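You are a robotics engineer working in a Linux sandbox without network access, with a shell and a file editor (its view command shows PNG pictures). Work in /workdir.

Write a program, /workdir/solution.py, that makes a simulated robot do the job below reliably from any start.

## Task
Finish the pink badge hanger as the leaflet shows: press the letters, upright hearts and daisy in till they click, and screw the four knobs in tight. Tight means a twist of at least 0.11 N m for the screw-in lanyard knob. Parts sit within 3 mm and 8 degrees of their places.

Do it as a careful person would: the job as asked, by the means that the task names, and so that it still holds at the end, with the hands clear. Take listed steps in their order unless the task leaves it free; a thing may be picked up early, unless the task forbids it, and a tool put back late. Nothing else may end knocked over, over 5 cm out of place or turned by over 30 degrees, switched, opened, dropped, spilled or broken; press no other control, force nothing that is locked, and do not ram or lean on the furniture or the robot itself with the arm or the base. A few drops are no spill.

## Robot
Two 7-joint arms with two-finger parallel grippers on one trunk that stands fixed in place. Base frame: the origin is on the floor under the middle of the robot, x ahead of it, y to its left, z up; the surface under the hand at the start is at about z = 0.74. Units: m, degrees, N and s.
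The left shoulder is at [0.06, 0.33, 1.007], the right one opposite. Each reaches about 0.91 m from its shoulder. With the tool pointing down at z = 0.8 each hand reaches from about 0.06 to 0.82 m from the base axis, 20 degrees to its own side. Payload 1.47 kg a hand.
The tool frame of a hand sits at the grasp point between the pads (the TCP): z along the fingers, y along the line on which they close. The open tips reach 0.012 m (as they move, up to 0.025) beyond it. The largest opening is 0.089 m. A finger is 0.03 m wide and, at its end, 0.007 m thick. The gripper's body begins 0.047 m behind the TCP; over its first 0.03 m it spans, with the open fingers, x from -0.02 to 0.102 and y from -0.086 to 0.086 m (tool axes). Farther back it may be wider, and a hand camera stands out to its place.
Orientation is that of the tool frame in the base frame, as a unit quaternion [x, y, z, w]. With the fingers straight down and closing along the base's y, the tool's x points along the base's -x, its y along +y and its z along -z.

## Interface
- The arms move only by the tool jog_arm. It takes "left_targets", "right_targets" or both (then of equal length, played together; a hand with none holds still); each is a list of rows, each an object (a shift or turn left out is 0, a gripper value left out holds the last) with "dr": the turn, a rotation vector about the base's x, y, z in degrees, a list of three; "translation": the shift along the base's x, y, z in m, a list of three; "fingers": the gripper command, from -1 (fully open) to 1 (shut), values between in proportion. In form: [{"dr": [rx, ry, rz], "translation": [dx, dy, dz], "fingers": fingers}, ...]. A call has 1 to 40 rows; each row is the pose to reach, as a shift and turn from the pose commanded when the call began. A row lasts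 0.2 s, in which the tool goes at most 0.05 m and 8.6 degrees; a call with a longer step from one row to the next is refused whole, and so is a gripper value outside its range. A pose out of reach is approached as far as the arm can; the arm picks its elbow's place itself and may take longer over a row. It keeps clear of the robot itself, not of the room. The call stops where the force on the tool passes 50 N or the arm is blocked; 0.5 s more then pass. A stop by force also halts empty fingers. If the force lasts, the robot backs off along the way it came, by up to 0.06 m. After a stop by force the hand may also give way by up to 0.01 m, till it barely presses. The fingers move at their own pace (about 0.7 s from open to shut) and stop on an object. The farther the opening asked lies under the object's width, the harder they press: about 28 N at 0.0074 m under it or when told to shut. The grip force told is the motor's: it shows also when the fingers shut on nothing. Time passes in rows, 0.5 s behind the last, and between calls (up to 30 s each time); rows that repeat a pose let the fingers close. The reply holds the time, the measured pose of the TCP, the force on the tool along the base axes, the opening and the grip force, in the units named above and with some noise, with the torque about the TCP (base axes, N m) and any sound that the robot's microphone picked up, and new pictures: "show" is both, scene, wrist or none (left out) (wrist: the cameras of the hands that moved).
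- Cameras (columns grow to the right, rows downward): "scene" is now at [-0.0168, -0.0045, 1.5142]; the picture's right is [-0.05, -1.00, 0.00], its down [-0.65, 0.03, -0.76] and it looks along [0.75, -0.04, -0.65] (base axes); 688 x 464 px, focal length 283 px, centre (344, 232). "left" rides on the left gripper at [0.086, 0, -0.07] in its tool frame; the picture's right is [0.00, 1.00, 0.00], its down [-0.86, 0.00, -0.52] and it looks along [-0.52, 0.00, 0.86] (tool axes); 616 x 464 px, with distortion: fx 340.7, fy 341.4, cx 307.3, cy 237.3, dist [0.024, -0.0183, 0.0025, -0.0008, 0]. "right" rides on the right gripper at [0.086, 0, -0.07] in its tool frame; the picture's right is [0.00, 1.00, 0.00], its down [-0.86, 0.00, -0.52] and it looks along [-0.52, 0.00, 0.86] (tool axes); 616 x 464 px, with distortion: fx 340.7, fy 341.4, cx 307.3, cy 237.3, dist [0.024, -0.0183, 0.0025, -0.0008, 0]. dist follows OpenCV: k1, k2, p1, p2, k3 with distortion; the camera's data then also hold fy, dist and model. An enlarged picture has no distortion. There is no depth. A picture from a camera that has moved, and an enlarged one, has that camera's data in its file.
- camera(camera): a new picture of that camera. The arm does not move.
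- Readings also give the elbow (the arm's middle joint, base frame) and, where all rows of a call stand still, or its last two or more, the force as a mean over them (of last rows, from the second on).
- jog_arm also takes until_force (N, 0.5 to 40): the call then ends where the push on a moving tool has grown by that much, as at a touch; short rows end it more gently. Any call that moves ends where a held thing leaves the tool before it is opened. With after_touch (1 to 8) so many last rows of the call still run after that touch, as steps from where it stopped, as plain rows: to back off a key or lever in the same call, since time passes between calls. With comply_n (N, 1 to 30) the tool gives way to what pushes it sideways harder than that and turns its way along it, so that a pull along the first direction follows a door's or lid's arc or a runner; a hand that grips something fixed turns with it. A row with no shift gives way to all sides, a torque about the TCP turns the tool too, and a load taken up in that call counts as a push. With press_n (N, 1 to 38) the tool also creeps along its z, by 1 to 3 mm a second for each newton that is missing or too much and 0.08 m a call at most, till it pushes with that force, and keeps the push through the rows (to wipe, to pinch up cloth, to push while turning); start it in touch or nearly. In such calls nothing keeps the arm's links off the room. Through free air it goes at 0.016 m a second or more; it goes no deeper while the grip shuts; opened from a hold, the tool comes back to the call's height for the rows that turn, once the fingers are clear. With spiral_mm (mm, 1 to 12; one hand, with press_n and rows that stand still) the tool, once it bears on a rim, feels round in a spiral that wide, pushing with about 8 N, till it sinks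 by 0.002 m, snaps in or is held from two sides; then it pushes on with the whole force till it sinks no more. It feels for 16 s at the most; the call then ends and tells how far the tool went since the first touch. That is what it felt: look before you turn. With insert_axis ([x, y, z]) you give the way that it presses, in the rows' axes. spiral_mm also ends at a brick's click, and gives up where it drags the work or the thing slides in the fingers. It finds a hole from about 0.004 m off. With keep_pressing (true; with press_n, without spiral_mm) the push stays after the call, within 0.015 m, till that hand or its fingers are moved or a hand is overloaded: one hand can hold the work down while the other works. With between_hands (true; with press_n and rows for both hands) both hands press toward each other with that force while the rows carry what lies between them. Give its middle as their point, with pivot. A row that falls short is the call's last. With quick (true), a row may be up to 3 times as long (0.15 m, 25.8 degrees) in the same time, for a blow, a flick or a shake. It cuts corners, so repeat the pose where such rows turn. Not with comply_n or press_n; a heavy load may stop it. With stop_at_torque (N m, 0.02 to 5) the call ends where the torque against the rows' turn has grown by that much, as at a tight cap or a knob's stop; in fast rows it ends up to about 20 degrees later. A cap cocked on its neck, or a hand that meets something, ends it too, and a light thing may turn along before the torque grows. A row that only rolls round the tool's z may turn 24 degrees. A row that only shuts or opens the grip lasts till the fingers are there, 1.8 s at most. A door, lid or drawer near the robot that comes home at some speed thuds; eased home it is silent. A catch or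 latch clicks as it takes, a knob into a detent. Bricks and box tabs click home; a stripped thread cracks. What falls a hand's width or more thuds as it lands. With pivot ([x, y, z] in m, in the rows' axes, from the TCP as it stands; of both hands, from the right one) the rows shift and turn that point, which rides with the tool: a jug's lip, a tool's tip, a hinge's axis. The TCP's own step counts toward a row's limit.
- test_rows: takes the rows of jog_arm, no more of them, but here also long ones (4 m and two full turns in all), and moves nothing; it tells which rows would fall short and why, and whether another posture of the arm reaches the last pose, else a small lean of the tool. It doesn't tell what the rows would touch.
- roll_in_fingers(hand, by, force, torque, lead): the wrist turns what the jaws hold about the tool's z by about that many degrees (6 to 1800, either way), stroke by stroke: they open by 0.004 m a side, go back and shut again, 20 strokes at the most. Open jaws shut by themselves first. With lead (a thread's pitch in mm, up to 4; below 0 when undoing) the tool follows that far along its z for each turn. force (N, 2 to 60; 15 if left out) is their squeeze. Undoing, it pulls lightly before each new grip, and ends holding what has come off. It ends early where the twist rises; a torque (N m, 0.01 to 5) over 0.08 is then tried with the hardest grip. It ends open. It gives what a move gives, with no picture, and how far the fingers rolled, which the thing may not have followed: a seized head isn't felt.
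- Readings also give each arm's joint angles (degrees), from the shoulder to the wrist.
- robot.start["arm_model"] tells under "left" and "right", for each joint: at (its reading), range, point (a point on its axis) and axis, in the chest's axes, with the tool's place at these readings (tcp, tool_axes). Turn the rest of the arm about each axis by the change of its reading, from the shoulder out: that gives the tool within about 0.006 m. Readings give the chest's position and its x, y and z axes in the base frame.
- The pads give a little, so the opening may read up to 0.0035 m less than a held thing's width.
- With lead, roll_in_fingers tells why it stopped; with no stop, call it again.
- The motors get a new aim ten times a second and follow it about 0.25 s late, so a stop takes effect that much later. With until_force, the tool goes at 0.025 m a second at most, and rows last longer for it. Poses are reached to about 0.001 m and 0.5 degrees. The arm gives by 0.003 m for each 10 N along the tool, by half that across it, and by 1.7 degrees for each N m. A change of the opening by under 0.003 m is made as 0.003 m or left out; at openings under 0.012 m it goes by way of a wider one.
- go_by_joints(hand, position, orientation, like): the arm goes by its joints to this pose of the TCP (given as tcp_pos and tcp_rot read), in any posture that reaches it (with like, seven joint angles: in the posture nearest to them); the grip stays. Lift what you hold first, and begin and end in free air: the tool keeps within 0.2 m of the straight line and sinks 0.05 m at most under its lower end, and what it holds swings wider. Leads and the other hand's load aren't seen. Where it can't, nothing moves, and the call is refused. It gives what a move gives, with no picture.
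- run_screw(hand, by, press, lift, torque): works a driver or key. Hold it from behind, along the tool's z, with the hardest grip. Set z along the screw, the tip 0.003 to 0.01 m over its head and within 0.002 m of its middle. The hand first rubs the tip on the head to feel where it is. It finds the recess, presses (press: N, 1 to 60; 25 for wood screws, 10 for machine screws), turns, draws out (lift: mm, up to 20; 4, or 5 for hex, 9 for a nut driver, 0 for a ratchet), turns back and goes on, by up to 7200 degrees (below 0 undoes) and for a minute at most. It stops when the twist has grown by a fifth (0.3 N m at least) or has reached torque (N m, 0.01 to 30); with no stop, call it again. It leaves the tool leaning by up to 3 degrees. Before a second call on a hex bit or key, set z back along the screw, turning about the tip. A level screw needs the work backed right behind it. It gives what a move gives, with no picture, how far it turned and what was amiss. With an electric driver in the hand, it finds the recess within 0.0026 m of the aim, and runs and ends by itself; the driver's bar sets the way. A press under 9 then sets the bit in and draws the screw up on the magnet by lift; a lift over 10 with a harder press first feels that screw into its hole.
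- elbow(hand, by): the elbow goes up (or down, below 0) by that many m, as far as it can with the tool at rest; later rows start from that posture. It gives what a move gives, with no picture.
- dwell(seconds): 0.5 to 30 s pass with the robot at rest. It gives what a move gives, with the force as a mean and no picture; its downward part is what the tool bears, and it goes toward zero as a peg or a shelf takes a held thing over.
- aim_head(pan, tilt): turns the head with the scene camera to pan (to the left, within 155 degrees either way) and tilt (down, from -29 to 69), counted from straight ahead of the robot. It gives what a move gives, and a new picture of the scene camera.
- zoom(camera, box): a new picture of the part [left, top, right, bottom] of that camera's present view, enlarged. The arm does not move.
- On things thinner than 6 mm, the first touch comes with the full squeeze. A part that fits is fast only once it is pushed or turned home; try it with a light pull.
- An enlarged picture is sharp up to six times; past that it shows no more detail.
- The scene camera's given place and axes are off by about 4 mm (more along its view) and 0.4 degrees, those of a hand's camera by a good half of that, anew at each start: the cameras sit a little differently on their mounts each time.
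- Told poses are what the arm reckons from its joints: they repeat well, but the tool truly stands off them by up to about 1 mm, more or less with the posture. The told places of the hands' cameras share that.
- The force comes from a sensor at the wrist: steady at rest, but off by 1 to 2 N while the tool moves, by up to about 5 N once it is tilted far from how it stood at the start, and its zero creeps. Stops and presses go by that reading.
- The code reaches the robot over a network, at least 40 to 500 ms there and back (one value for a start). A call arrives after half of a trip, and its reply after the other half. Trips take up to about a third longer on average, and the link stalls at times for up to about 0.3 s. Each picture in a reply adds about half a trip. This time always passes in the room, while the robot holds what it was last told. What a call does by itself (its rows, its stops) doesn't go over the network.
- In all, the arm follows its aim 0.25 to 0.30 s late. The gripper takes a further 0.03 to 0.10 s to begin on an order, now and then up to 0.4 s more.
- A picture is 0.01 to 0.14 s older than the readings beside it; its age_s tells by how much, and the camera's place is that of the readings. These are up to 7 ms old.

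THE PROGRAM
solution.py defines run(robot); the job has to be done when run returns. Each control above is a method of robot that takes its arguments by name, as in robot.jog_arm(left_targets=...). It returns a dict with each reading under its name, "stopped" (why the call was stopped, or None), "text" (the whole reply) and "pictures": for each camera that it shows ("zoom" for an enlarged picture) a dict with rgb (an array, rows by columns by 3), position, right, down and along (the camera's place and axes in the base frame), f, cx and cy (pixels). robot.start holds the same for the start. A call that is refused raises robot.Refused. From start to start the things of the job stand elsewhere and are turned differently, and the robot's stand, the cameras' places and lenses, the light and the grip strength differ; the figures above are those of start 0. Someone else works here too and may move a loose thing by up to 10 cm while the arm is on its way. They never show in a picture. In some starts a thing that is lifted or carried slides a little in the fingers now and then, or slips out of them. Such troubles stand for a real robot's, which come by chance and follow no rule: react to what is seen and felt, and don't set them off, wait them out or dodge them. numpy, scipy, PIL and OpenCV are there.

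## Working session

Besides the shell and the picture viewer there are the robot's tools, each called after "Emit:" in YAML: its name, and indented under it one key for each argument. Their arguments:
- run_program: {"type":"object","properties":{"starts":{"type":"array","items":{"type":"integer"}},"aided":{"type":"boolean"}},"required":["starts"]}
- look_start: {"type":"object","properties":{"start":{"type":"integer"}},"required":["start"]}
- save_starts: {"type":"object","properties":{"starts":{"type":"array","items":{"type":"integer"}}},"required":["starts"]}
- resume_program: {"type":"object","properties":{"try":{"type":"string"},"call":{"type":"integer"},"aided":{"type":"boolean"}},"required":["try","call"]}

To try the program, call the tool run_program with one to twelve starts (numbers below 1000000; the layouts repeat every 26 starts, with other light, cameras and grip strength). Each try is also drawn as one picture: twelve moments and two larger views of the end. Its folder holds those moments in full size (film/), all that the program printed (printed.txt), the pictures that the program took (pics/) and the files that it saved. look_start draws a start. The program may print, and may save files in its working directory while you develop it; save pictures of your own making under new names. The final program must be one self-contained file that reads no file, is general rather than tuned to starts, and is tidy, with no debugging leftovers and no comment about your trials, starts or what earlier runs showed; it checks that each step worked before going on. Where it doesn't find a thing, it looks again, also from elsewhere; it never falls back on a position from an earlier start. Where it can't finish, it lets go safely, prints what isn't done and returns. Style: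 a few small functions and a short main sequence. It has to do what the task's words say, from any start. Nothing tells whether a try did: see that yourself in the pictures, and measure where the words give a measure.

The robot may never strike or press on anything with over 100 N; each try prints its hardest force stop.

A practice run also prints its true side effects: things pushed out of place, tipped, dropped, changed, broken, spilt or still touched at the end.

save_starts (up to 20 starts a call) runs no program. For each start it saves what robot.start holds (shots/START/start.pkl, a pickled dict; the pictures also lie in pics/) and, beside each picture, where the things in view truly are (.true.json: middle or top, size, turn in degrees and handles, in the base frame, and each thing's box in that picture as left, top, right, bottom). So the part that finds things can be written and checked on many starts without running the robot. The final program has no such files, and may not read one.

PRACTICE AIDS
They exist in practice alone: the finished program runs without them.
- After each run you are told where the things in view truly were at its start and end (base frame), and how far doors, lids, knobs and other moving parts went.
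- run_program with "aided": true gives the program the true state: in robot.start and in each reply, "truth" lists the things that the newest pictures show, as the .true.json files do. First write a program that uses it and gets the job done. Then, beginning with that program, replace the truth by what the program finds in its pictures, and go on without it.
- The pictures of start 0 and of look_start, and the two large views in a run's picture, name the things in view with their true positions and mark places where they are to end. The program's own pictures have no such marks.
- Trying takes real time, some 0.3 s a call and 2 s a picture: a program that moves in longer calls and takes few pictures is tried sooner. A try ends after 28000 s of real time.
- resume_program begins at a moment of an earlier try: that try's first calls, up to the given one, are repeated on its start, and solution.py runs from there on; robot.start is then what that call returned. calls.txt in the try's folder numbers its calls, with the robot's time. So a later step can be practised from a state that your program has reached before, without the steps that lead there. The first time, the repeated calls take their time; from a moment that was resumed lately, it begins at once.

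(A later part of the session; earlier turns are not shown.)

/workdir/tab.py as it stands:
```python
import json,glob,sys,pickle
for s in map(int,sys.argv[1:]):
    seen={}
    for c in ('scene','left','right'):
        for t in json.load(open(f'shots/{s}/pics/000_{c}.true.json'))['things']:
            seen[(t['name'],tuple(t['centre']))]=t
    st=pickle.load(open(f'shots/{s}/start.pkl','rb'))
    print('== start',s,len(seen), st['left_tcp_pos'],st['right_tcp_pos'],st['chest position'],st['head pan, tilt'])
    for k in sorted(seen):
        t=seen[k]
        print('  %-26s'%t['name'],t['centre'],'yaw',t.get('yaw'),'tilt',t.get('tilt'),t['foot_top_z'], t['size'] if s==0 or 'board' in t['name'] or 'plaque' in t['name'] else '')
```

View /workdir/v/m.png

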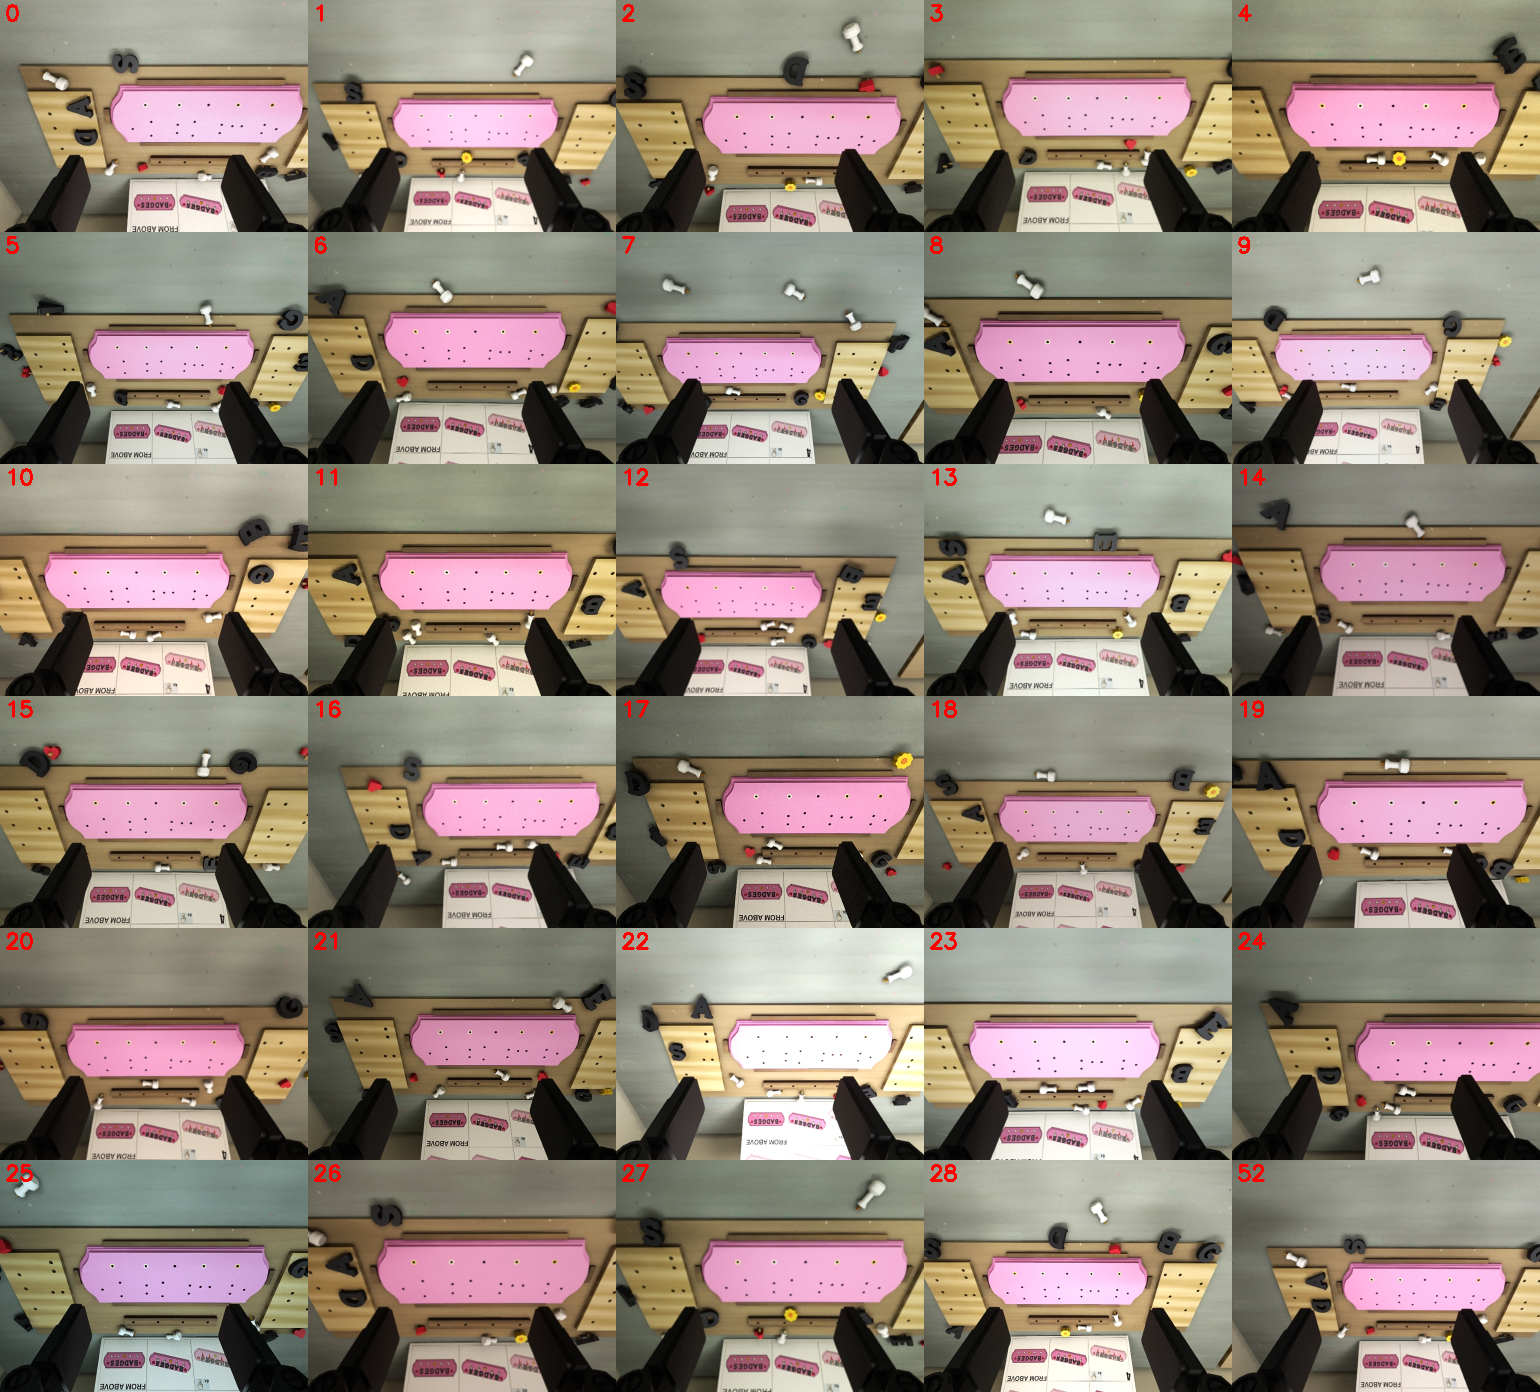

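```bash
cd /workdir
python3 - <<'E'
import pickle,numpy as np
np.set_printoptions(precision=4,suppress=True,linewidth=150)
from scipy.spatial.transform import Rotation as Rot
for s in (0,1,7):
  st=pickle.load(open(f'/workdir/shots/{s}/start.pkl','rb'))
  for h in ('left','right'):
    m=st['arm_model'][h]
    P=np.array(m['point']);A=np.array(m['axis']);A/=np.linalg.norm(A,axis=1)[:,None];q=np.radians(m['at'])
    # back to zero pose
    R=np.eye(3);t=np.zeros(3);P0=[];A0=[]
    for i in range(7):
        P0.append(R@P[i]+t);A0.append(R@A[i])
        Ri=Rot.from_rotvec(-q[i]*A[i]).as_matrix()
        t=R@(P[i]-Ri@P[i])+t;R=R@Ri
    print(s,h);print(np.hstack([P0,A0]));print(R@m['tcp']+t,(R@np.array(m['tool_axes']).T).T.ravel())
E
```

```text
0 left
[[ 0.06    0.33    0.      0.      0.     -1.    ]
 [ 0.06    0.33    0.      0.      1.      0.    ]
 [ 0.06    0.33    0.293   0.     -0.     -1.    ]
 [ 0.1125  0.33    0.293   0.      1.     -0.    ]
 [ 0.035   0.33    0.6354  0.0001  0.     -1.    ]
 [ 0.035   0.33    0.6354 -0.      1.      0.    ]
 [-0.041   0.33    0.7325  0.0001 -0.     -1.    ]]
[-0.041   0.33    0.8823] [-1.     -0.     -0.0001  0.     -1.      0.     -0.0001  0.      1.    ]
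0 right
[[ 0.06   -0.33    0.      0.      0.      1.    ]
 [ 0.06   -0.33    0.      0.0001  1.      0.    ]
 [ 0.06   -0.33    0.293   0.     -0.      1.    ]
 [ 0.1125 -0.33    0.293   0.0001  1.      0.    ]
 [ 0.035  -0.33    0.6356  0.     -0.      1.    ]
 [ 0.035  -0.33    0.6356  0.      1.      0.0001]
 [-0.041  -0.3301  0.7325 -0.     -0.0001  1.    ]]
[-0.041  -0.33    0.8823] [-1.      0.0001 -0.0001 -0.0001 -1.     -0.0001 -0.     -0.0001  1.    ]
1 left
[[ 0.06    0.33    0.      0.      0.     -1.    ]
 [ 0.06    0.33    0.      0.      1.      0.    ]
 [ 0.06    0.33    0.2931 -0.     -0.     -1.    ]
 [ 0.1125  0.33    0.293  -0.      1.     -0.    ]
 [ 0.0351  0.33    0.6356 -0.0001 -0.     -1.    ]
 [ 0.0351  0.33    0.6356  0.      1.     -0.0001]
 [-0.0409  0.33    0.7326 -0.0001 -0.0001 -1.    ]]
[-0.0408  0.3301  0.8824] [-1.      0.      0.0001 -0.     -1.      0.0001  0.0001  0.0001  1.    ]
1 right
[[ 0.06   -0.33    0.      0.      0.      1.    ]
 [ 0.06   -0.33    0.      0.0001  1.      0.    ]
 [ 0.06   -0.33    0.293   0.0001 -0.      1.    ]
 [ 0.1125 -0.33    0.293   0.0001  1.     -0.    ]
 [ 0.0349 -0.33    0.6355  0.      0.      1.    ]
 [ 0.0349 -0.33    0.6355  0.0001  1.     -0.    ]
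 [-0.041  -0.33    0.7325 -0.      0.      1.    ]]
[-0.041  -0.33    0.8823] [-1.      0.0002 -0.     -0.0002 -1.      0.     -0.      0.      1.    ]
7 left
[[ 0.06    0.33    0.      0.      0.     -1.    ]
 [ 0.06    0.33    0.     -0.      1.      0.    ]
 [ 0.06    0.33    0.293   0.      0.     -1.    ]
 [ 0.1125  0.33    0.293  -0.0001  1.     -0.    ]
 [ 0.035   0.3299  0.6355  0.      0.     -1.    ]
 [ 0.035   0.3299  0.6355 -0.0001  1.     -0.    ]
 [-0.041   0.33    0.7325  0.      0.     -1.    ]]
[-0.041   0.3301  0.8823] [-1.     -0.0001 -0.      0.0001 -1.     -0.     -0.     -0.      1.    ]
7 right
[[ 0.06   -0.33    0.      0.      0.      1.    ]
 [ 0.06   -0.33    0.     -0.0001  1.      0.    ]
 [ 0.06   -0.3299  0.293  -0.0001  0.      1.    ]
 [ 0.1125 -0.3301  0.293  -0.      1.     -0.0001]
 [ 0.035  -0.33    0.6355 -0.0001  0.0001  1.    ]
 [ 0.035  -0.33    0.6355 -0.0001  1.     -0.0001]
 [-0.041  -0.3299  0.7326 -0.0002  0.0001  1.    ]]
[-0.041  -0.3299  0.8824] [-1.     -0.0001 -0.0002  0.0001 -1.      0.0001 -0.0002  0.0001  1.    ]
```

```bash
cd /workdir; mkdir -p dev; cat > dev/kin.py <<'E'
import numpy as np
from scipy.spatial.transform import Rotation as Rot
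SIDE={'left':1.0,'right':-1.0}
LIM=np.radians([[-175,175],[-116,118],[-175,175],[-3,181],[-175,175],[-95,178],[-175,175]])
UP=np.array([0.0525,0,0.293]); FORE=np.array([-0.0775,0,0.3425])
def shoulder(hand): return np.array([0.06,0.33*SIDE[hand],1.007])
def rz(a):
    c,s,o=np.cos(a),np.sin(a),np.zeros_like(a)
    return np.stack([c,-s,o,s,c,o,o,o,o+1],-1).reshape(np.shape(a)+(3,3))
def ry(a):
    c,s,o=np.cos(a),np.sin(a),np.zeros_like(a)
    return np.stack([c,o,s,o,o+1,o,-s,o,c],-1).reshape(np.shape(a)+(3,3))
def fk(hand,q):
    q=np.asarray(q,float); s=-SIDE[hand]
    R3=rz(s*q[...,0])@ry(q[...,1])@rz(s*q[...,2]); E=shoulder(hand)+R3@UP
    R4=R3@ry(q[...,3]); W=E+R4@FORE
    R6=R4@rz(s*q[...,4])@ry(q[...,5]); P=W+R6@np.array([-0.076,0,0.2468])
    return P,R6@rz(s*q[...,6]+np.pi),E,W
def ik(hand,P,R,step=2.0):
    """all postures on a grid of the last joint: q[N,7], ok"""
    s=-SIDE[hand]
    q7=np.radians(np.arange(-174,174.1,step))
    R6=R@rz(-s*q7-np.pi); W=P-R6@np.array([-0.076,0,0.2468])-shoulder(hand)
    d=np.linalg.norm(W,axis=-1); a,b=np.linalg.norm(UP),np.linalg.norm(FORE)
    c=(d*d-a*a-b*b)/(2*a*b); ok=abs(c)<1
    q4=np.arccos(np.clip(c,-1,1))+np.arctan2(UP[0],UP[2])-np.arctan2(FORE[0],FORE[2])
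    w4=FORE+np.swapaxes(ry(q4),-1,-2)@UP
    w6=np.einsum('nji,nj->ni',R6,W)
    out=[]
    r=np.hypot(w6[:,0],w6[:,2]); cc=w4[:,2]/r; ok&=abs(cc)<1
    for sg in (1,-1):
        q6=-np.arctan2(w6[:,0],w6[:,2])+sg*np.arccos(np.clip(cc,-1,1))
        w5=np.einsum('nij,nj->ni',ry(q6),w6)
        q5=np.arctan2(w4[:,1],w4[:,0])-np.arctan2(w5[:,1],w5[:,0])
        R3=R6@ry(-q6)@rz(-q5)@ry(-q4)
        for s2 in (1,-1):
            q2=s2*np.arccos(np.clip(R3[:,2,2],-1,1))
            q1=np.arctan2(s2*R3[:,1,2],s2*R3[:,0,2]); q3=np.arctan2(s2*R3[:,2,1],-s2*R3[:,2,0])
            q=np.stack([s*q1,q2,s*q3,q4,s*q5,q6,q7],-1); q=(q+np.pi)%(2*np.pi)-np.pi
            out.append(q[ok&np.all((q>LIM[:,0])&(q<LIM[:,1]),-1)])
    return np.concatenate(out)
def best(hand,P,R,q0,wall=-0.5):
    q=ik(hand,np.asarray(P,float),R,0.5)
    if not len(q): return None
    _,_,E,W=fk(hand,q)
    cost=0.3*np.sum((q-q0)**2*[1,1,1,1,1,1,0.1],-1)+ (1.3-E[:,2])*10+ 30*np.maximum(0,wall+0.05-E[:,1])+np.sum(np.maximum(0,0.3-np.minimum(q-LIM[:,0],LIM[:,1]-q)),-1)*10
    return q[np.argmin(cost)]
def toolR(yaw,tilt=0,az=0):
    """fingers down, camera side towards yaw (180 = start); fingers then tilted towards azimuth az"""
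    a=np.radians(az)
    return (Rot.from_rotvec(np.radians(tilt)*np.array([np.sin(a),-np.cos(a),0]))*Rot.from_euler('z',yaw-180,degrees=True)*Rot.from_quat([0,1,0,0])).as_matrix()
CAM_P=np.array([0.086,0,-0.07]); CAM_Z=np.array([-0.5176,0,0.8556])
def look_pose(target,R,dist):
    return np.asarray(target)-R@(CAM_P+dist*CAM_Z)
if __name__=='__main__':
    q=np.radians([48.4,-56.4,-47.4,138.2,-38.3,88.4,-162.0]); P,R,E,W=fk('right',q); print(P,E,Rot.from_matrix(R).as_quat())
    Q=ik('right',P,R); print(len(Q),np.abs(fk('right',Q)[0]-P).max(),np.abs(fk('right',Q)[1]-R).max(),np.degrees(Q[np.argmin(np.abs(Q-q).sum(1))]))
    q=np.radians([-35.69, -20.48, 28.66, 122.81, 9.95, 75.53, 168.92]); print(fk('left',q))
E
python3 dev/kin.py
cat > solution.py <<'E'
import sys,os,time; sys.path.insert(0,'/workdir/dev')
from kin import *
np.set_printoptions(precision=4,suppress=True,linewidth=170)
class B:
    def __init__(s,robot): s.r=robot; s.st=robot.start
    def q(s,h): return np.radians(s.st[h+'_joint angles'])
    def go(s,h,P,R):
        q=best(h,P,R,s.q(h))
        if q is None: print('no ik',P); return False
        t=time.time(); c=s.st['clock']
        try: s.st=s.r.go_by_joints(hand=h,position=list(map(float,P)),orientation=list(Rot.from_matrix(R).as_quat()),like=list(np.degrees(q)))
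        except s.r.Refused as e: print('refused',e); return False
        print('go',h,np.array(P),'want',np.degrees(q).round(0),'got',s.st[h+'_joint angles'],'err',np.array(s.st[h+'_tcp_pos'])-P,'sim %.1f real %.1f'%(s.st['clock']-c,time.time()-t),s.st['stopped'])
        return True
def run(robot):
    print(os.getcwd(),os.cpu_count())
    b=B(robot)
    th={t['name']:t for t in robot.start['truth']}
    c=th['drilled pink plaque']['centre'][1]
    b.go('left',[0.35,0.40,1.0],toolR(120))
    print(b.st['text'])
    for yaw,tilt,az,dy,d in [(180,0,0,0,0.3),(90,0,0,0,0.3),(0,0,0,0,0.3),(0,31,0,0,0.33),(0,31,0,-0.1,0.2),(0,31,0,0.1,0.2),(90,31,90,0.0,0.3),(-90,0,0,-0.05,0.3)]:
        R=toolR(yaw,tilt,az)
        if b.go('right',look_pose([0.557,c+dy,0.768],R,d),R):
            t=time.time(); r=robot.camera(camera='right'); print('pic',time.time()-t, list(r.keys()))
    t=time.time(); r=robot.zoom(camera='right',box=[200,150,400,300]); print('zoom',time.time()-t,{k:v for k,v in r['pictures']['zoom'].items() if k!='rgb'})
E
```

```text
[ 0.35158732 -0.43407633  0.99985604] [-0.06007344 -0.52344888  1.1987424 ] [-0.00882001  0.99994345 -0.00516737 -0.00293331]
275 5.551115123125783e-16 1.6254358969902682e-15 [  48.4  -56.4  -47.4  138.2  -38.3   88.4 -162. ]
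(array([0.44785899, 0.3439474 , 1.03925713]), array([[-9.99999976e-01, -5.72937923e-05,  2.11962835e-04],
       [-5.71785359e-05,  9.99999851e-01,  5.43723541e-04],
       [-2.11993956e-04,  5.43711408e-04, -9.99999830e-01]]), array([0.02647929, 0.27491954, 1.29759896]), array([0.37322417, 0.32920331, 1.28603334]))
```

Emit:
run_program:
  starts: [0,7]
  aided: true

```text
start 0: the program ran to its end; ended at 25 s after 18 calls; force stops 0; side effects: none; picture: runs/005_start0/film.png
truly, at the start (base frame, m): pegged letter b middle [0.74, 0.178, 0.757], turned -4.0 degrees; pegged letter a middle [0.527, -0.312, 0.763], turned 180.0 degrees; pegged letter d middle [0.61, -0.312, 0.763], turned 0.0 degrees; pegged letter g middle [0.448, 0.243, 0.76], turned -16.0 degrees; pegged letter e middle [0.758, 0.271, 0.757], turned 55.0 degrees; pegged letter s middle [0.435, -0.203, 0.751], turned 177.0 degrees; wooden heart middle [0.472, 0.347, 0.759], turned 176.0 degrees; wooden heart middle [0.72, -0.182, 0.759], turned -57.0 degrees; wooden daisy middle [0.744, 0.087, 0.76], turned -134.0 degrees; screw-in lanyard knob middle [0.681, 0.163, 0.76], turned -34.0 degrees; screw-in lanyard knob middle [0.72, -0.264, 0.76], turned 84.0 degrees; screw-in lanyard knob middle [0.766, 0.01, 0.755], turned -9.0 degrees; screw-in lanyard knob middle [0.466, -0.354, 0.76], turned -114.0 degrees; drilled pink plaque middle [0.557, -0.025, 0.759], turned -90.0 degrees; badge hanger work board middle [0.602, -0.025, 0.75], turned -90.0 degrees
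truly, at the end (base frame, m): pegged letter b middle [0.74, 0.178, 0.757], turned -4.0 degrees; pegged letter a middle [0.527, -0.312, 0.763], turned 180.0 degrees; pegged letter d middle [0.61, -0.312, 0.763], turned 0.0 degrees; pegged letter g middle [0.448, 0.243, 0.76], turned -16.0 degrees; pegged letter e middle [0.758, 0.271, 0.757], turned 55.0 degrees; pegged letter s middle [0.435, -0.203, 0.751], turned 177.0 degrees; wooden heart middle [0.472, 0.347, 0.759], turned 176.0 degrees; wooden heart middle [0.72, -0.182, 0.759], turned -57.0 degrees; wooden daisy middle [0.744, 0.087, 0.76], turned -134.0 degrees; screw-in lanyard knob middle [0.681, 0.163, 0.76], turned -34.0 degrees; screw-in lanyard knob middle [0.72, -0.264, 0.76], turned 84.0 degrees; screw-in lanyard knob middle [0.766, 0.01, 0.755], turned -9.0 degrees; screw-in lanyard knob middle [0.466, -0.354, 0.76], turned -114.0 degrees; drilled pink plaque middle [0.557, -0.025, 0.759], turned -90.0 degrees; badge hanger work board middle [0.602, -0.025, 0.75], turned -90.0 degrees; badge hanger leaflet middle [0.886, -0.01, 0.873], turned -90.0 degrees
 angles: [83.3, -18.5, -50.0, 116.3, -14.5, 76.3, -141.6]
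right_elbow: [0.0931, -0.3948, 1.2959]
chest position: [0.0001, 0.0, 1.0069]
chest axes: [[1.0, 0.0001, 0.0], [-0.0001, 1.0, 0.0], [0.0, 0.0, 1.0]]
head pan, tilt: [-3.0, 40.9]
go right [ 0.4877 -0.025   0.9547] want [  69.   14.  -37.  105.    9.   64. -151.] got [66.2, 13.2, -33.4, 105.1, 7.8, 64.1, -150.0] err [-0.0001  0.0004 -0.0001] sim 1.5 real 1.5 None
pic 1.134202480316162 ['stopped', 'text', 'taken', 'truth', 'pictures']
go right [0.557  0.0443 0.9547] want [ 52.  33. -21.  76.  12.  73. -60.] got [49.9, 32.3, -18.3, 76.2, 10.1, 73.1, -58.7] err [-0.0001  0.0003 -0.0005] sim 2.8 real 3.4 None
pic 1.406327724456787 ['stopped', 'text', 'taken', 'truth', 'pictures']
go right [ 0.6263 -0.025   0.9547] want [ 38.  37. -15.  68.   9.  76.  24.] got [38.5, 37.4, -16.1, 67.7, 9.9, 76.3, 23.4] err [ 0.0001 -0.0005 -0.0002] sim 2.7 real 2.7 None
pic 1.3452203273773193 ['stopped', 'text', 'taken', 'truth', 'pictures']
go right [ 0.5203 -0.025   0.9937] want [102.  -0. -63. 122. -32.  38.  60.] got [91.1, -0.1, -52.5, 121.8, -32.5, 37.6, 61.1] err [-0.0005 -0.0001 -0.0001] sim 2.6 real 2.9 None
pic 1.473907232284546 ['stopped', 'text', 'taken', 'truth', 'pictures']
go right [ 0.5199 -0.125   0.8637] want [ 80.   8. -57. 141. -42.   9.  65.] got [80.3, 8.0, -57.5, 140.8, -41.8, 8.5, 65.0] err [-0.0002 -0.0001 -0.0004] sim 1.6 real 2.0 None
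pic 1.1322383880615234 ['stopped', 'text', 'taken', 'truth', 'pictures']
go right [0.5199 0.075  0.8637] want [ 72.  26. -29. 113. -26.  24.  70.] got [72.0, 25.8, -28.9, 113.3, -25.4, 24.5, 69.5] err [-0.0001 -0.     -0.0003] sim 1.5 real 1.6 None
pic 1.0330629348754883 ['stopped', 'text', 'taken', 'truth', 'pictures']
go right [ 0.557  -0.0618  0.9637] want [ 44.  13. -28. 108.  43.  58. -96.] got [41.5, 12.7, -24.8, 108.4, 42.2, 57.6, -94.8] err [-0.0005 -0.0001  0.    ] sim 4.3 real 5.2 None
pic 1.5164532661437988 ['stopped', 'text', 'taken', 'truth', 'pictures']
go right [ 0.557  -0.1443  0.9547] want [ 46.  14. -28. 104.   7.  64. 106.] got [47.9, 14.0, -30.2, 103.6, 7.5, 64.6, 105.2] err [-0.0002 -0.0005 -0.0002] sim 4.9 real 5.5 None
pic 1.1128056049346924 ['stopped', 'text', 'taken', 'truth', 'pictures']
zoom 1.342177152633667 {'position': array([ 0.5577, -0.2303,  1.0255]), 'right': array([-1.    , -0.0001,  0.0025]), 'down': array([0.0012, 0.8578, 0.5141]), 'along': array([-0.0022,  0.5141, -0.8578]), 'f': 1051.4, 'cx': 330.1, 'cy': 269.1, 'age_s': 0.031}

start 7: the program ran to its end; ended at 30 s after 18 calls; force stops 0; side effects: none; picture: runs/005_start7/film.png
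truly, at the start (base frame, m): pegged letter b middle [0.749, 0.141, 0.757], turned -59.0 degrees; pegged letter a middle [0.452, -0.555, 0.758], turned 148.0 degrees; pegged letter d middle [0.711, -0.361, 0.762], turned 51.0 degrees; pegged letter g middle [0.695, -0.047, 0.76], turned 70.0 degrees; pegged letter e middle [0.496, 0.191, 0.755], turned -2.0 degrees; pegged letter s middle [0.741, -0.634, 0.754], turned -32.0 degrees; wooden heart middle [0.598, 0.187, 0.75], turned 55.0 degrees; wooden heart middle [0.754, -0.559, 0.759], turned 70.0 degrees; wooden daisy middle [0.681, 0.016, 0.759], turned 9.0 degrees; screw-in lanyard knob middle [0.431, 0.056, 0.755], turned -147.0 degrees; screw-in lanyard knob middle [0.367, -0.087, 0.751], turned -24.0 degrees; screw-in lanyard knob middle [0.356, -0.358, 0.751], turned 150.0 degrees; screw-in lanyard knob middle [0.668, -0.259, 0.76], turned 5.0 degrees; drilled pink plaque middle [0.557, -0.225, 0.759], turned -90.0 degrees; badge hanger work board middle [0.602, -0.225, 0.75], turned -90.0 degrees; fabric paint middle [0.474, 0.54, 0.831], turned -90.0 degrees
truly, at the end (base frame, m): pegged letter b middle [0.749, 0.141, 0.757], turned -59.0 degrees; pegged letter a middle [0.452, -0.555, 0.758], turned 148.0 degrees; pegged letter d middle [0.711, -0.361, 0.762], turned 51.0 degrees; pegged letter g middle [0.695, -0.047, 0.76], turned 70.0 degrees; pegged letter e middle [0.496, 0.191, 0.755], turned -2.0 degrees; pegged letter s middle [0.741, -0.634, 0.754], turned -32.0 degrees; wooden heart middle [0.598, 0.187, 0.75], turned 55.0 degrees; wooden heart middle [0.754, -0.559, 0.759], turned 70.0 degrees; wooden daisy middle [0.681, 0.016, 0.759], turned 9.0 degrees; screw-in lanyard knob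 middle [0.431, 0.056, 0.755], turned -147.0 degrees; screw-in lanyard knob middle [0.367, -0.087, 0.751], turned -24.0 degrees; screw-in lanyard knob middle [0.356, -0.358, 0.751], turned 150.0 degrees; screw-in lanyard knob middle [0.668, -0.259, 0.76], turned 5.0 degrees; drilled pink plaque middle [0.557, -0.225, 0.759], turned -90.0 degrees; badge hanger work board middle [0.602, -0.225, 0.75], turned -90.0 degrees; fabric paint middle [0.474, 0.54, 0.831], turned -90.0 degrees
es: [59.2, -26.3, -21.6, 120.9, -9.4, 83.8, -139.3]
right_elbow: [0.033, -0.414, 1.2909]
chest position: [0.0, 0.0, 1.0071]
chest axes: [[1.0, 0.0, -0.0001], [0.0, 1.0, 0.0], [0.0001, 0.0, 1.0]]
head pan, tilt: [-11.2, 53.5]
go right [ 0.4877 -0.225   0.9547] want [  80.  -11.  -63.  124.  -11.   61. -158.] got [76.6, -9.8, -60.2, 124.1, -9.5, 61.1, -158.7] err [-0.0002  0.0004  0.0003] sim 1.7 real 2.5 None
pic 1.2202467918395996 ['stopped', 'text', 'taken', 'truth', 'pictures']
go right [ 0.557  -0.1557  0.9547] want [ 61.  16. -46. 105.  12.  65. -80.] got [58.1, 15.3, -42.9, 104.5, 11.2, 64.8, -78.5] err [ 0.0002  0.0003 -0.0005] sim 2.7 real 2.7 None
pic 1.3275635242462158 ['stopped', 'text', 'taken', 'truth', 'pictures']
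go right [ 0.6263 -0.225   0.9547] want [ 38.  24. -33.  91.  14.  69.   2.] got [37.1, 24.2, -32.8, 91.1, 13.9, 68.9, 1.8] err [ 0.0003 -0.0006  0.0005] sim 2.8 real 2.9 None
pic 1.585381269454956 ['stopped', 'text', 'taken', 'truth', 'pictures']
go right [ 0.5203 -0.225   0.9937] want [ 29. -19. -14. 142. -26.  28.  34.] got [29.5, -18.6, -14.9, 142.2, -26.0, 27.8, 34.2] err [-0.0001 -0.0001  0.0001] sim 2.1 real 2.3 None
pic 1.0669219493865967 ['stopped', 'text', 'taken', 'truth', 'pictures']
go right [ 0.5199 -0.325   0.8637] want [ 21.  -3. -25. 154. -22.  -3.  18.] got [24.3, -2.7, -28.7, 154.0, -24.0, -2.8, 19.7] err [-0.0006 -0.0004 -0.0003] sim 1.8 real 1.9 None
pic 1.0697922706604004 ['stopped', 'text', 'taken', 'truth', 'pictures']
go right [ 0.5199 -0.125   0.8637] want [ 43.   5. -20. 139. -54.  12.  74.] got [36.6, 4.9, -14.1, 138.9, -55.0, 12.8, 74.6] err [ 0.0004  0.0001 -0.0002] sim 2.3 real 2.1 None
pic 1.5267438888549805 ['stopped', 'text', 'taken', 'truth', 'pictures']
go right [ 0.557  -0.2618  0.9637] want [  10.    8.  -15.  112.   36.   68. -112.] got [3.3, 7.8, -8.6, 111.7, 34.8, 68.0, -110.9] err [0.0001 0.0001 0.0003] sim 4.8 real 4.9 None
pic 1.1269023418426514 ['stopped', 'text', 'taken', 'truth', 'pictures']
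go right [ 0.557  -0.3443  0.9547] want [  8.   6. -10. 112.   1.  62.  88.] got [15.0, 6.3, -17.4, 111.7, 2.1, 62.4, 86.9] err [0.0005 0.0002 0.0002] sim 5.0 real 5.3 None
pic 1.6057484149932861 ['stopped', 'text', 'taken', 'truth', 'pictures']
zoom 1.0700953006744385 {'position': array([ 0.5577, -0.4307,  1.0252]), 'right': array([-1.    ,  0.0018,  0.0033]), 'down': array([0.0033, 0.8563, 0.5165]), 'along': array([-0.0019,  0.5165, -0.8562]), 'f': 1051.4, 'cx': 330.1, 'cy': 269.1, 'age_s': 0.055}
```

```bash
cd /workdir; ls -l --time-style=full-iso runs/005_start0/pics | awk '{print $7,$9}' | grep png; ls -l --time-style=full-iso runs/005_start7/pics | awk '{print $7,$9}' | grep png; ls -l --time-style=full-iso runs/005_start0 runs/005_start7 solution.py| awk '{print $7,$9}'; head -22 runs/005_start0/printed.txt; cat runs/005_start0/pics/018_zoom.json; which gcc g++ cc; python3 -c "import numba" ; pip list 2>/dev/null | head -40; lscpu | head -20
```

```text
00:00:00.000000000 000_left.png
00:00:00.000000000 000_right.png
00:00:00.000000000 000_scene.png
00:00:00.000000000 003_right.png
00:00:00.000000000 006_right.png
00:00:00.000000000 008_right.png
00:00:00.000000000 011_right.png
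00:00:00.000000000 013_right.png
00:00:00.000000000 015_right.png
00:00:00.000000000 018_right.png
00:00:00.000000000 020_right.png
00:00:00.000000000 022_zoom.png
00:00:00.000000000 000_left.png
00:00:00.000000000 000_right.png
00:00:00.000000000 000_scene.png
00:00:00.000000000 004_right.png
00:00:00.000000000 006_right.png
00:00:00.000000000 009_right.png
00:00:00.000000000 011_right.png
00:00:00.000000000 013_right.png
00:00:00.000000000 016_right.png
00:00:00.000000000 018_right.png
00:00:00.000000000 021_right.png
00:00:00.000000000 022_zoom.png
16:17:28.245245109 solution.py
 
 
 
00:00:00.000000000 calls.txt
16:18:53.157288919 film
00:00:00.000000000 film.png
16:18:44.807200281 pics
16:18:44.817288567 printed.txt
16:18:05.570615376 solution.py
 
 
 
00:00:00.000000000 calls.txt
16:18:57.921289120 film
00:00:00.000000000 film.png
16:18:49.220461967 pics
16:18:49.229288753 printed.txt
16:18:04.500368761 solution.py
/workdir/runs/005_start0 2
go left [0.35 0.4  1.  ] want [-28. -36.  11. 143.   7.  73. 100.] got [-26.9, -36.3, 10.7, 143.0, 6.7, 72.9, 99.7] err [-0.0001 -0.0002 -0.0001] sim 2.2 real 2.1 None
clock: 2.2
left_tcp_pos: [0.3499, 0.3998, 0.9999]
left_tcp_rot: [0.501, 0.865, -0.001, 0.001]
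left_force: [0.1, 0.1, -0.1]
left_ft_torque: [-0.01, 0.02, -0.02]
left_gripper_width: 0.0888
left_finger_force: 0.0
left_joint angles: [-26.9, -36.3, 10.7, 143.0, 6.7, 72.9, 99.7]
left_elbow: [-0.053, 0.262, 1.274]
right_tcp_pos: [0.4392, -0.1457, 1.0404]
right_tcp_rot: [0.0, 1.0, 0.0, 0.0]
right_force: [0.3, -0.2, 0.1]
right_ft_torque: [0.04, 0.04, -0.01]
right_gripper_width: 0.0888
right_finger_force: 0.0
right_joint angles: [83.3, -18.5, -50.0, 116.3, -14.5, 76.3, -141.6]
right_elbow: [0.0931, -0.3948, 1.2959]
chest position: [0.0001, 0.0, 1.0069]
chest axes: [[1.0, 0.0001, 0.0], [-0.0001, 1.0, 0.0], [0.0, 0.0, 1.0]]
head pan, tilt: [-3.0, 40.9]cat: runs/005_start0/pics/018_zoom.json: No such file or directory
which: no gcc in (/usr/local/sbin:/usr/local/bin:/usr/sbin:/usr/bin:/sbin:/bin)
which: no g++ in (/usr/local/sbin:/usr/local/bin:/usr/sbin:/usr/bin:/sbin:/bin)
which: no cc in (/usr/local/sbin:/usr/local/bin:/usr/sbin:/usr/bin:/sbin:/bin)
Traceback (most recent call last):
  File "<string>", line 1, in <module>
    import numba
ModuleNotFoundError: No module named 'numba'
bash: lscpu: command not found
```

```bash
cd /workdir
cat > dev/mos.py <<'E'
import sys,cv2,numpy as np,os
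def mosaic(ims,out,cols=3,w=512,labels=None):
    o=[]
    for i,im in enumerate(ims):
        h=int(w*464/616); s=min(w/im.shape[1],h/im.shape[0]); r=cv2.resize(im,None,fx=s,fy=s,interpolation=cv2.INTER_AREA)
        t=np.zeros((h,w,3),np.uint8); t[:min(h,r.shape[0]),:min(w,r.shape[1])]=r[:h,:w]
        if labels: cv2.putText(t,labels[i],(3,14),0,0.45,(255,0,0),1,cv2.LINE_AA)
        o.append(t)
    while len(o)%cols: o.append(o[0]*0)
    cv2.imwrite(out,np.vstack([np.hstack(o[i:i+cols]) for i in range(0,len(o),cols)]))
if __name__=='__main__':
    cols,w=int(sys.argv[1]),int(sys.argv[2]); f=sys.argv[3:]
    mosaic([cv2.imread(x) for x in f],'/workdir/v/m.png',cols,w,[x.split('runs/')[-1].replace('pics/','')[:-4] for x in f])
E
python3 dev/mos.py 3 460 runs/005_start0/pics/0{03,06,08,11,13,15,18,20}_right.png runs/005_start0/pics/022_zoom.png
```

```text
(no output)
```

View /workdir/v/m.png

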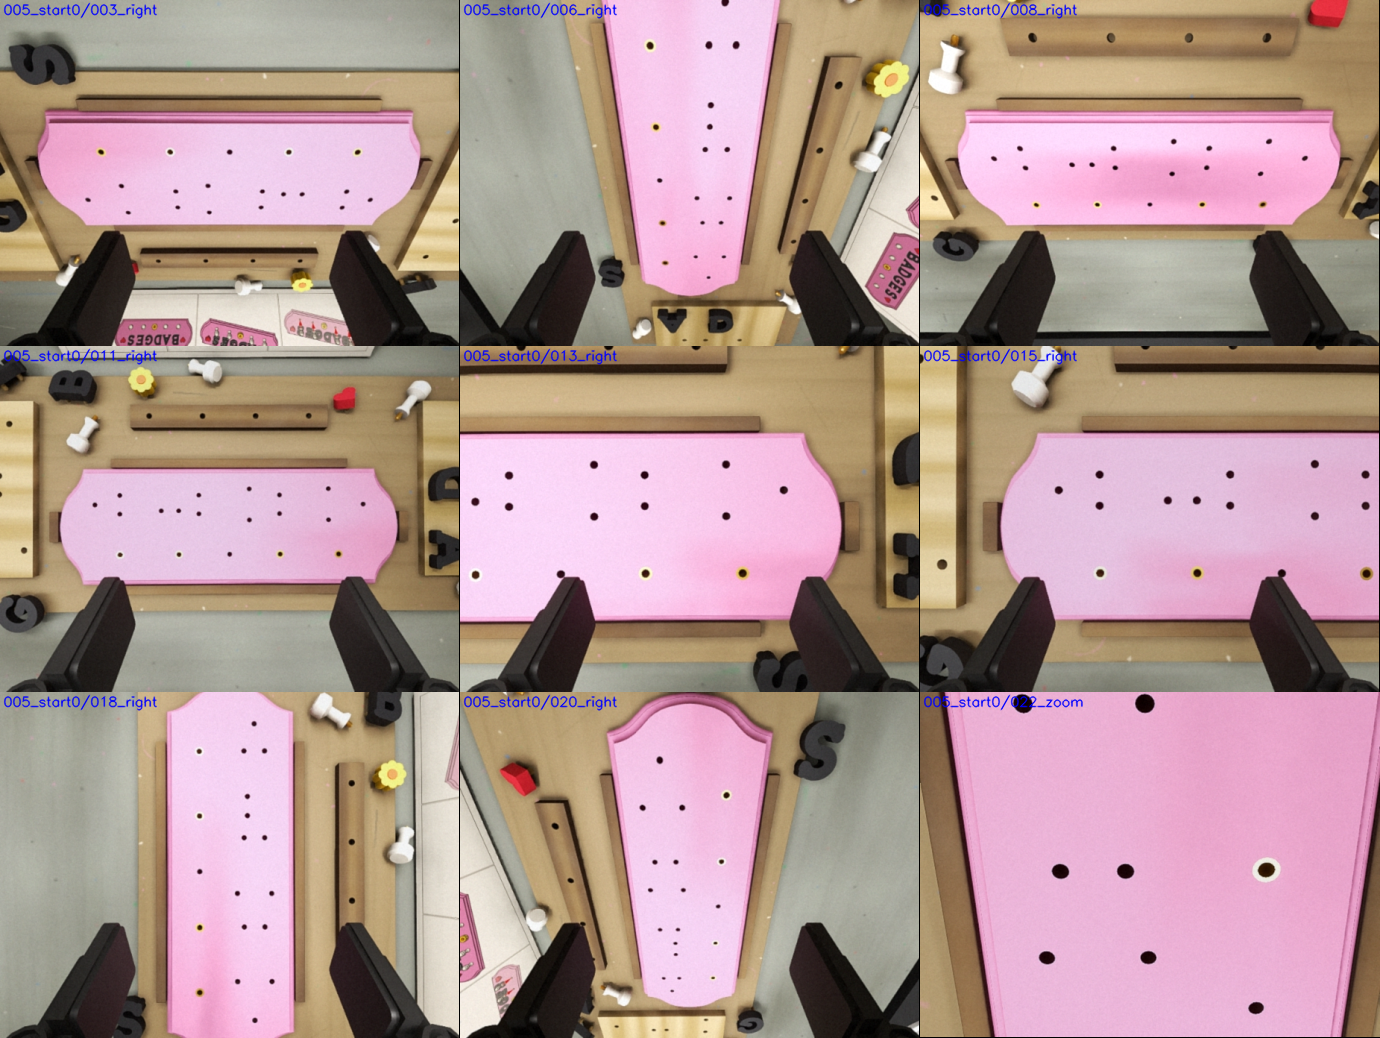

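```bash
cd /workdir; cat > dev/vis.py <<'E'
import numpy as np, cv2, json, glob
from scipy.spatial.transform import Rotation as Rot
from scipy.optimize import least_squares
np.set_printoptions(precision=4,suppress=True,linewidth=170)
def load(path):
    d=json.load(open(path[:-4]+'.json')); d['rgb']=cv2.imread(path)[:,:,::-1].copy(); return d
class View:
    def __init__(s,d,fix=None,half=0.5):
        s.rgb=d['rgb']; R=np.array([d['right'],d['down'],d['along']],float).T
        s.R0=Rot.from_matrix(R).as_matrix(); s.p0=np.array(d['position'],float)
        s.f=np.array([d['f'],d.get('fy',d['f'])]); s.c=np.array([d['cx'],d['cy']])-half; s.k=np.array(d.get('dist',np.zeros(5)),float)
        s.fix(np.zeros(6) if fix is None else fix)
    def fix(s,x):
        s.p=s.p0+s.R0@x[:3]; s.R=s.R0@Rot.from_rotvec(x[3:6]).as_matrix(); return s
    def proj(s,P):
        c=(np.asarray(P)-s.p)@s.R; x,y=c[...,0]/c[...,2],c[...,1]/c[...,2]; r=x*x+y*y; k=s.k
        g=1+k[0]*r+k[1]*r*r
        return np.stack([x*g+2*k[2]*x*y+k[3]*(r+2*x*x),y*g+k[2]*(r+2*y*y)+2*k[3]*x*y],-1)*s.f+s.c
    def ray(s,uv):
        uv=np.asarray(uv,float)
        n=cv2.undistortPoints(((uv-s.c)/s.f).reshape(-1,1,2),np.eye(3),s.k).reshape(uv.shape)
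        return np.concatenate([n,np.ones(n.shape[:-1]+(1,))],-1)@s.R.T
    def onz(s,uv,z):
        d=s.ray(uv); return s.p+d*((z-s.p[2])/d[...,2])[...,None]
def dots(v,z=0.768,dia=0.005):
    g=v.rgb[...,0].astype(np.float32)
    size=dia*v.f[0]/max(0.05,v.p[2]-z); k=int(size*2.5)|1
    bg=cv2.morphologyEx(cv2.GaussianBlur(g,(0,0),0.7),cv2.MORPH_CLOSE,np.ones((k+2,k+2),np.uint8))
    d=1-g/np.maximum(bg,1)
    n,lab,st,ce=cv2.connectedComponentsWithStats(((d>0.4)&(bg>90)).astype(np.uint8))
    out=[]
    for i in range(1,n):
        x,y,w,h,a=st[i]
        if a<3 or max(w,h)>2.2*size or a<0.5*w*h or x<3 or y<3 or x+w>g.shape[1]-3 or y+h>g.shape[0]-3: continue
        sl=np.s_[y-2:y+h+2,x-2:x+w+2]; W=np.clip(d[sl]-0.15,0,0.6); yy,xx=np.mgrid[sl]
        out.append([(xx*W).sum()/W.sum(),(yy*W).sum()/W.sum(),a])
    return np.array(out)
def ortho(v,x0,x1,y0,y1,z,res):
    X,Y=np.meshgrid(np.arange(x1,x0,-res),np.arange(y1,y0,-res),indexing='ij')
    uv=v.proj(np.stack([X,Y,X*0+z],-1)).astype(np.float32)
    return cv2.remap(v.rgb,uv[...,0],uv[...,1],cv2.INTER_CUBIC)
E
cat > dev/ba0.py <<'E'
from vis import *
for run,c in (('005_start0',-0.025),('005_start7',-0.225)):
  for half in (0,0.5):
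    V=[View(load(f),half=half) for f in sorted(glob.glob(f'/workdir/runs/{run}/pics/*.png'))[3:]]
    D=[dots(v) for v in V]
    P=V[3].onz(D[3][:,:2],0.768); H=P[(abs(P[:,0]-0.557)<0.06)&(abs(P[:,1]-c)<0.2)]
    obs=[]
    for i,v in enumerate(V):
        P=v.onz(D[i][:,:2],0.768); d=np.linalg.norm(P[:,None]-H[None],axis=-1)
        for j in range(len(H)):
            if d[:,j].min()<0.008: obs.append((i,j,D[i][d[:,j].argmin(),:2]))
    def res(x):
        Hh=np.c_[x[7:].reshape(-1,2),np.full(len(H),x[6])]
        pr=[v.fix(x[:6]).proj(Hh) for v in V]
        return np.concatenate([(pr[i][j]-uv)*340/V[i].f[0] for i,j,uv in obs])
    r=least_squares(res,np.r_[np.zeros(6),0.768,H[:,:2].ravel()],x_scale=0.001,loss='soft_l1',f_scale=0.3)
    e=res(r.x).reshape(-1,2)
    print(run,half,len(H),len(obs),'fix mm',r.x[:3]*1000,'deg',np.degrees(r.x[3:6]),'z',r.x[6],'rms',e.std())
    for i in range(len(V)):
        m=np.array([o[0]==i for o in obs]); print('   ',i,m.sum(),e[m].mean(0),e[m].std(0))
  Hh=(r.x[7:].reshape(-1,2)-[0.557,c])*1000; print(Hh[np.lexsort((Hh[:,0],-np.round(Hh[:,1]/4)))].round(2).tolist())
  np.save(f'/workdir/dev/fix_{run}.npy',r.x[:6])
E
cd dev; python3 ba0.py
```

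```text
005_start0 0 19 138 fix mm [-1.6781 -2.6723  3.0002] deg [0.1028 0.1577 0.1086] z 0.7685721002567928 rms 0.17281430245914864
    0 10 [ 0.1046 -0.2576] [0.129  0.0933]
    1 18 [-0.0879  0.0955] [0.0469 0.052 ]
    2 19 [-0.1197  0.1584] [0.0568 0.0542]
    3 19 [0.0905 0.1188] [0.0697 0.0731]
    4 14 [-0.0458  0.0112] [0.0956 0.0779]
    5 14 [ 0.0157 -0.0299] [0.0727 0.0647]
    6 19 [ 0.3586 -0.0842] [0.0681 0.0773]
    7 17 [-0.0404 -0.0493] [0.0705 0.0656]
    8 8 [-0.3908 -0.2968] [0.0227 0.0408]
005_start0 0.5 19 122 fix mm [-1.7934 -2.6892  3.0925] deg [0.1753 0.1051 0.1014] z 0.7684640920215152 rms 0.13167325409500588
    0 0 [nan nan] [nan nan]
    1 18 [-0.1616  0.0107] [0.0558 0.0621]
    2 19 [-0.1424  0.0697] [0.059  0.0453]
    3 19 [0.0431 0.0962] [0.0689 0.0738]
    4 14 [0.0259 0.0066] [0.121  0.0722]
    5 14 [ 0.0652 -0.0049] [0.0461 0.0521]
    6 19 [ 0.2834 -0.0939] [0.0697 0.075 ]
    7 11 [-0.0686 -0.1045] [0.0532 0.0564]
    8 8 [-0.0871 -0.056 ] [0.0194 0.0384]
[[28.71, 171.2], [-35.16, 139.39], [16.75, 139.8], [40.72, 139.79], [20.69, 87.06], [-35.28, 64.51], [20.66, 64.75], [16.62, 39.01], [40.6, 38.97], [-35.44, -0.42], [8.53, -25.88], [48.46, -25.93], [-35.48, -65.25], [16.46, -64.81], [40.44, -64.83], [8.39, -127.75], [48.33, -127.78], [-35.57, -140.18], [28.31, -172.23]]
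005_start7 0 19 148 fix mm [ 0.5224  0.4271 -2.9937] deg [-0.1873 -0.0355 -0.1813] z 0.7681164583026638 rms 0.17793584453400943
    0 19 [-0.0592  0.0157] [0.0665 0.0989]
    1 18 [ 0.0645 -0.0712] [0.0574 0.1247]
    2 19 [ 0.2505 -0.0993] [0.1019 0.0353]
    3 19 [0.0321 0.1401] [0.0578 0.0793]
    4 14 [0.0333 0.033 ] [0.3195 0.1597]
    5 15 [-0.1255 -0.0321] [0.3321 0.1255]
    6 19 [-0.1354 -0.1131] [0.0823 0.1318]
    7 19 [0.0332 0.1782] [0.077  0.0737]
    8 6 [-0.2788 -0.0269] [0.0645 0.0387]
005_start7 0.5 19 148 fix mm [ 0.4261  0.3453 -2.958 ] deg [-0.1218 -0.0926 -0.1823] z 0.7680729851916576 rms 0.17019774089667167
    0 19 [-0.0619 -0.0058] [0.0789 0.1011]
    1 18 [ 0.0384 -0.087 ] [0.0547 0.1323]
    2 19 [ 0.2348 -0.1533] [0.109  0.0447]
    3 19 [-0.0043  0.1018] [0.0582 0.0751]
    4 14 [0.1122 0.0391] [0.3122 0.1481]
    5 15 [-0.0697 -0.0246] [0.2764 0.113 ]
    6 19 [-0.1642 -0.091 ] [0.0866 0.1154]
    7 19 [-0.0423  0.1706] [0.0704 0.0533]
    8 6 [-0.029  0.262] [0.0599 0.0314]
[[28.06, 171.35], [-35.93, 139.25], [16.11, 139.84], [40.15, 139.88], [20.24, 86.99], [-35.79, 64.14], [20.29, 64.56], [16.29, 38.68], [40.33, 38.73], [-35.52, -0.94], [8.4, -26.4], [48.47, -26.32], [16.5, -65.46], [40.52, -65.41], [-35.59, -66.1], [8.57, -128.56], [48.63, -128.5], [-35.51, -141.19], [28.69, -173.17]]/workdir/dev/ba0.py:20: RuntimeWarning: Mean of empty slice.
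  m=np.array([o[0]==i for o in obs]); print('   ',i,m.sum(),e[m].mean(0),e[m].std(0))
numpy/_core/_methods.py:136: RuntimeWarning: invalid value encountered in divide
  ret = um.true_divide(
numpy/_core/_methods.py:222: RuntimeWarning: Degrees of freedom <= 0 for slice
  ret = _var(a, axis=axis, dtype=dtype, out=out, ddof=ddof,
numpy/_core/_methods.py:180: RuntimeWarning: invalid value encountered in divide
  arrmean = um.true_divide(arrmean, div, out=arrmean,
numpy/_core/_methods.py:211: RuntimeWarning: invalid value encountered in divide
  ret = um.true_divide(
```

```bash
cd /workdir/dev; cat > t.py <<'E'
from vis import *
v=View(load('/workdir/runs/004_start0/pics/003_scene.png'))
for n,uv in dict(tr=(471,210),br=(596,406),bl=(83,442),tl=(196,221),leafBL=(280,247),leafBR=(387,243)).items(): print(n,v.onz(uv,0.74))
v=View(load('/workdir/runs/004_start0/pics/004_zoom.png'))
for n,uv in dict(BL=(79,427),BR=(601,404)).items(): print(n,v.onz(uv,0.742))
for z in (0.98,1.0,1.006,1.02):
  print(z,[v.onz(uv,z) for uv in ((49,43),(598,26))])
import cv2
v=View(load('/workdir/runs/004_start0/pics/003_scene.png'))
cv2.imwrite('/workdir/v/a.png',ortho(v,0.1,1.2,-0.9,0.9,0.74,0.002)[:,:,::-1])
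E
python3 t.py; cd ..; python3 - <<'E'
import pickle,cv2,numpy as np,sys
sys.path.insert(0,'dev')
from mos import mosaic
S=[6,7,12,22,25,15]
mosaic([pickle.load(open(f'shots/{s}/start.pkl','rb'))['pictures']['scene']['rgb'][:,:,::-1] for s in S],'v/m.png',3,500,[str(s) for s in S])
E
```

```text
tr [ 0.9948 -0.6428  0.74  ]
br [ 0.1935 -0.6328  0.74  ]
bl [0.185  0.5712 0.74  ]
tl [0.9796 0.5874 0.74  ]
leafBL [0.796  0.2023 0.74  ]
leafBR [ 0.7964 -0.2215  0.74  ]
BL [0.7936 0.2004 0.742 ]
BR [ 0.7982 -0.2224  0.742 ]
0.98 [array([0.9867, 0.2117, 0.98  ]), array([ 0.9917, -0.2288,  0.98  ])]
1.0 [array([0.9492, 0.2036, 1.    ]), array([ 0.954 , -0.2204,  1.    ])]
1.006 [array([0.9379, 0.2012, 1.006 ]), array([ 0.9426, -0.2179,  1.006 ])]
1.02 [array([0.9116, 0.1955, 1.02  ]), array([ 0.9162, -0.212 ,  1.02  ])]
```

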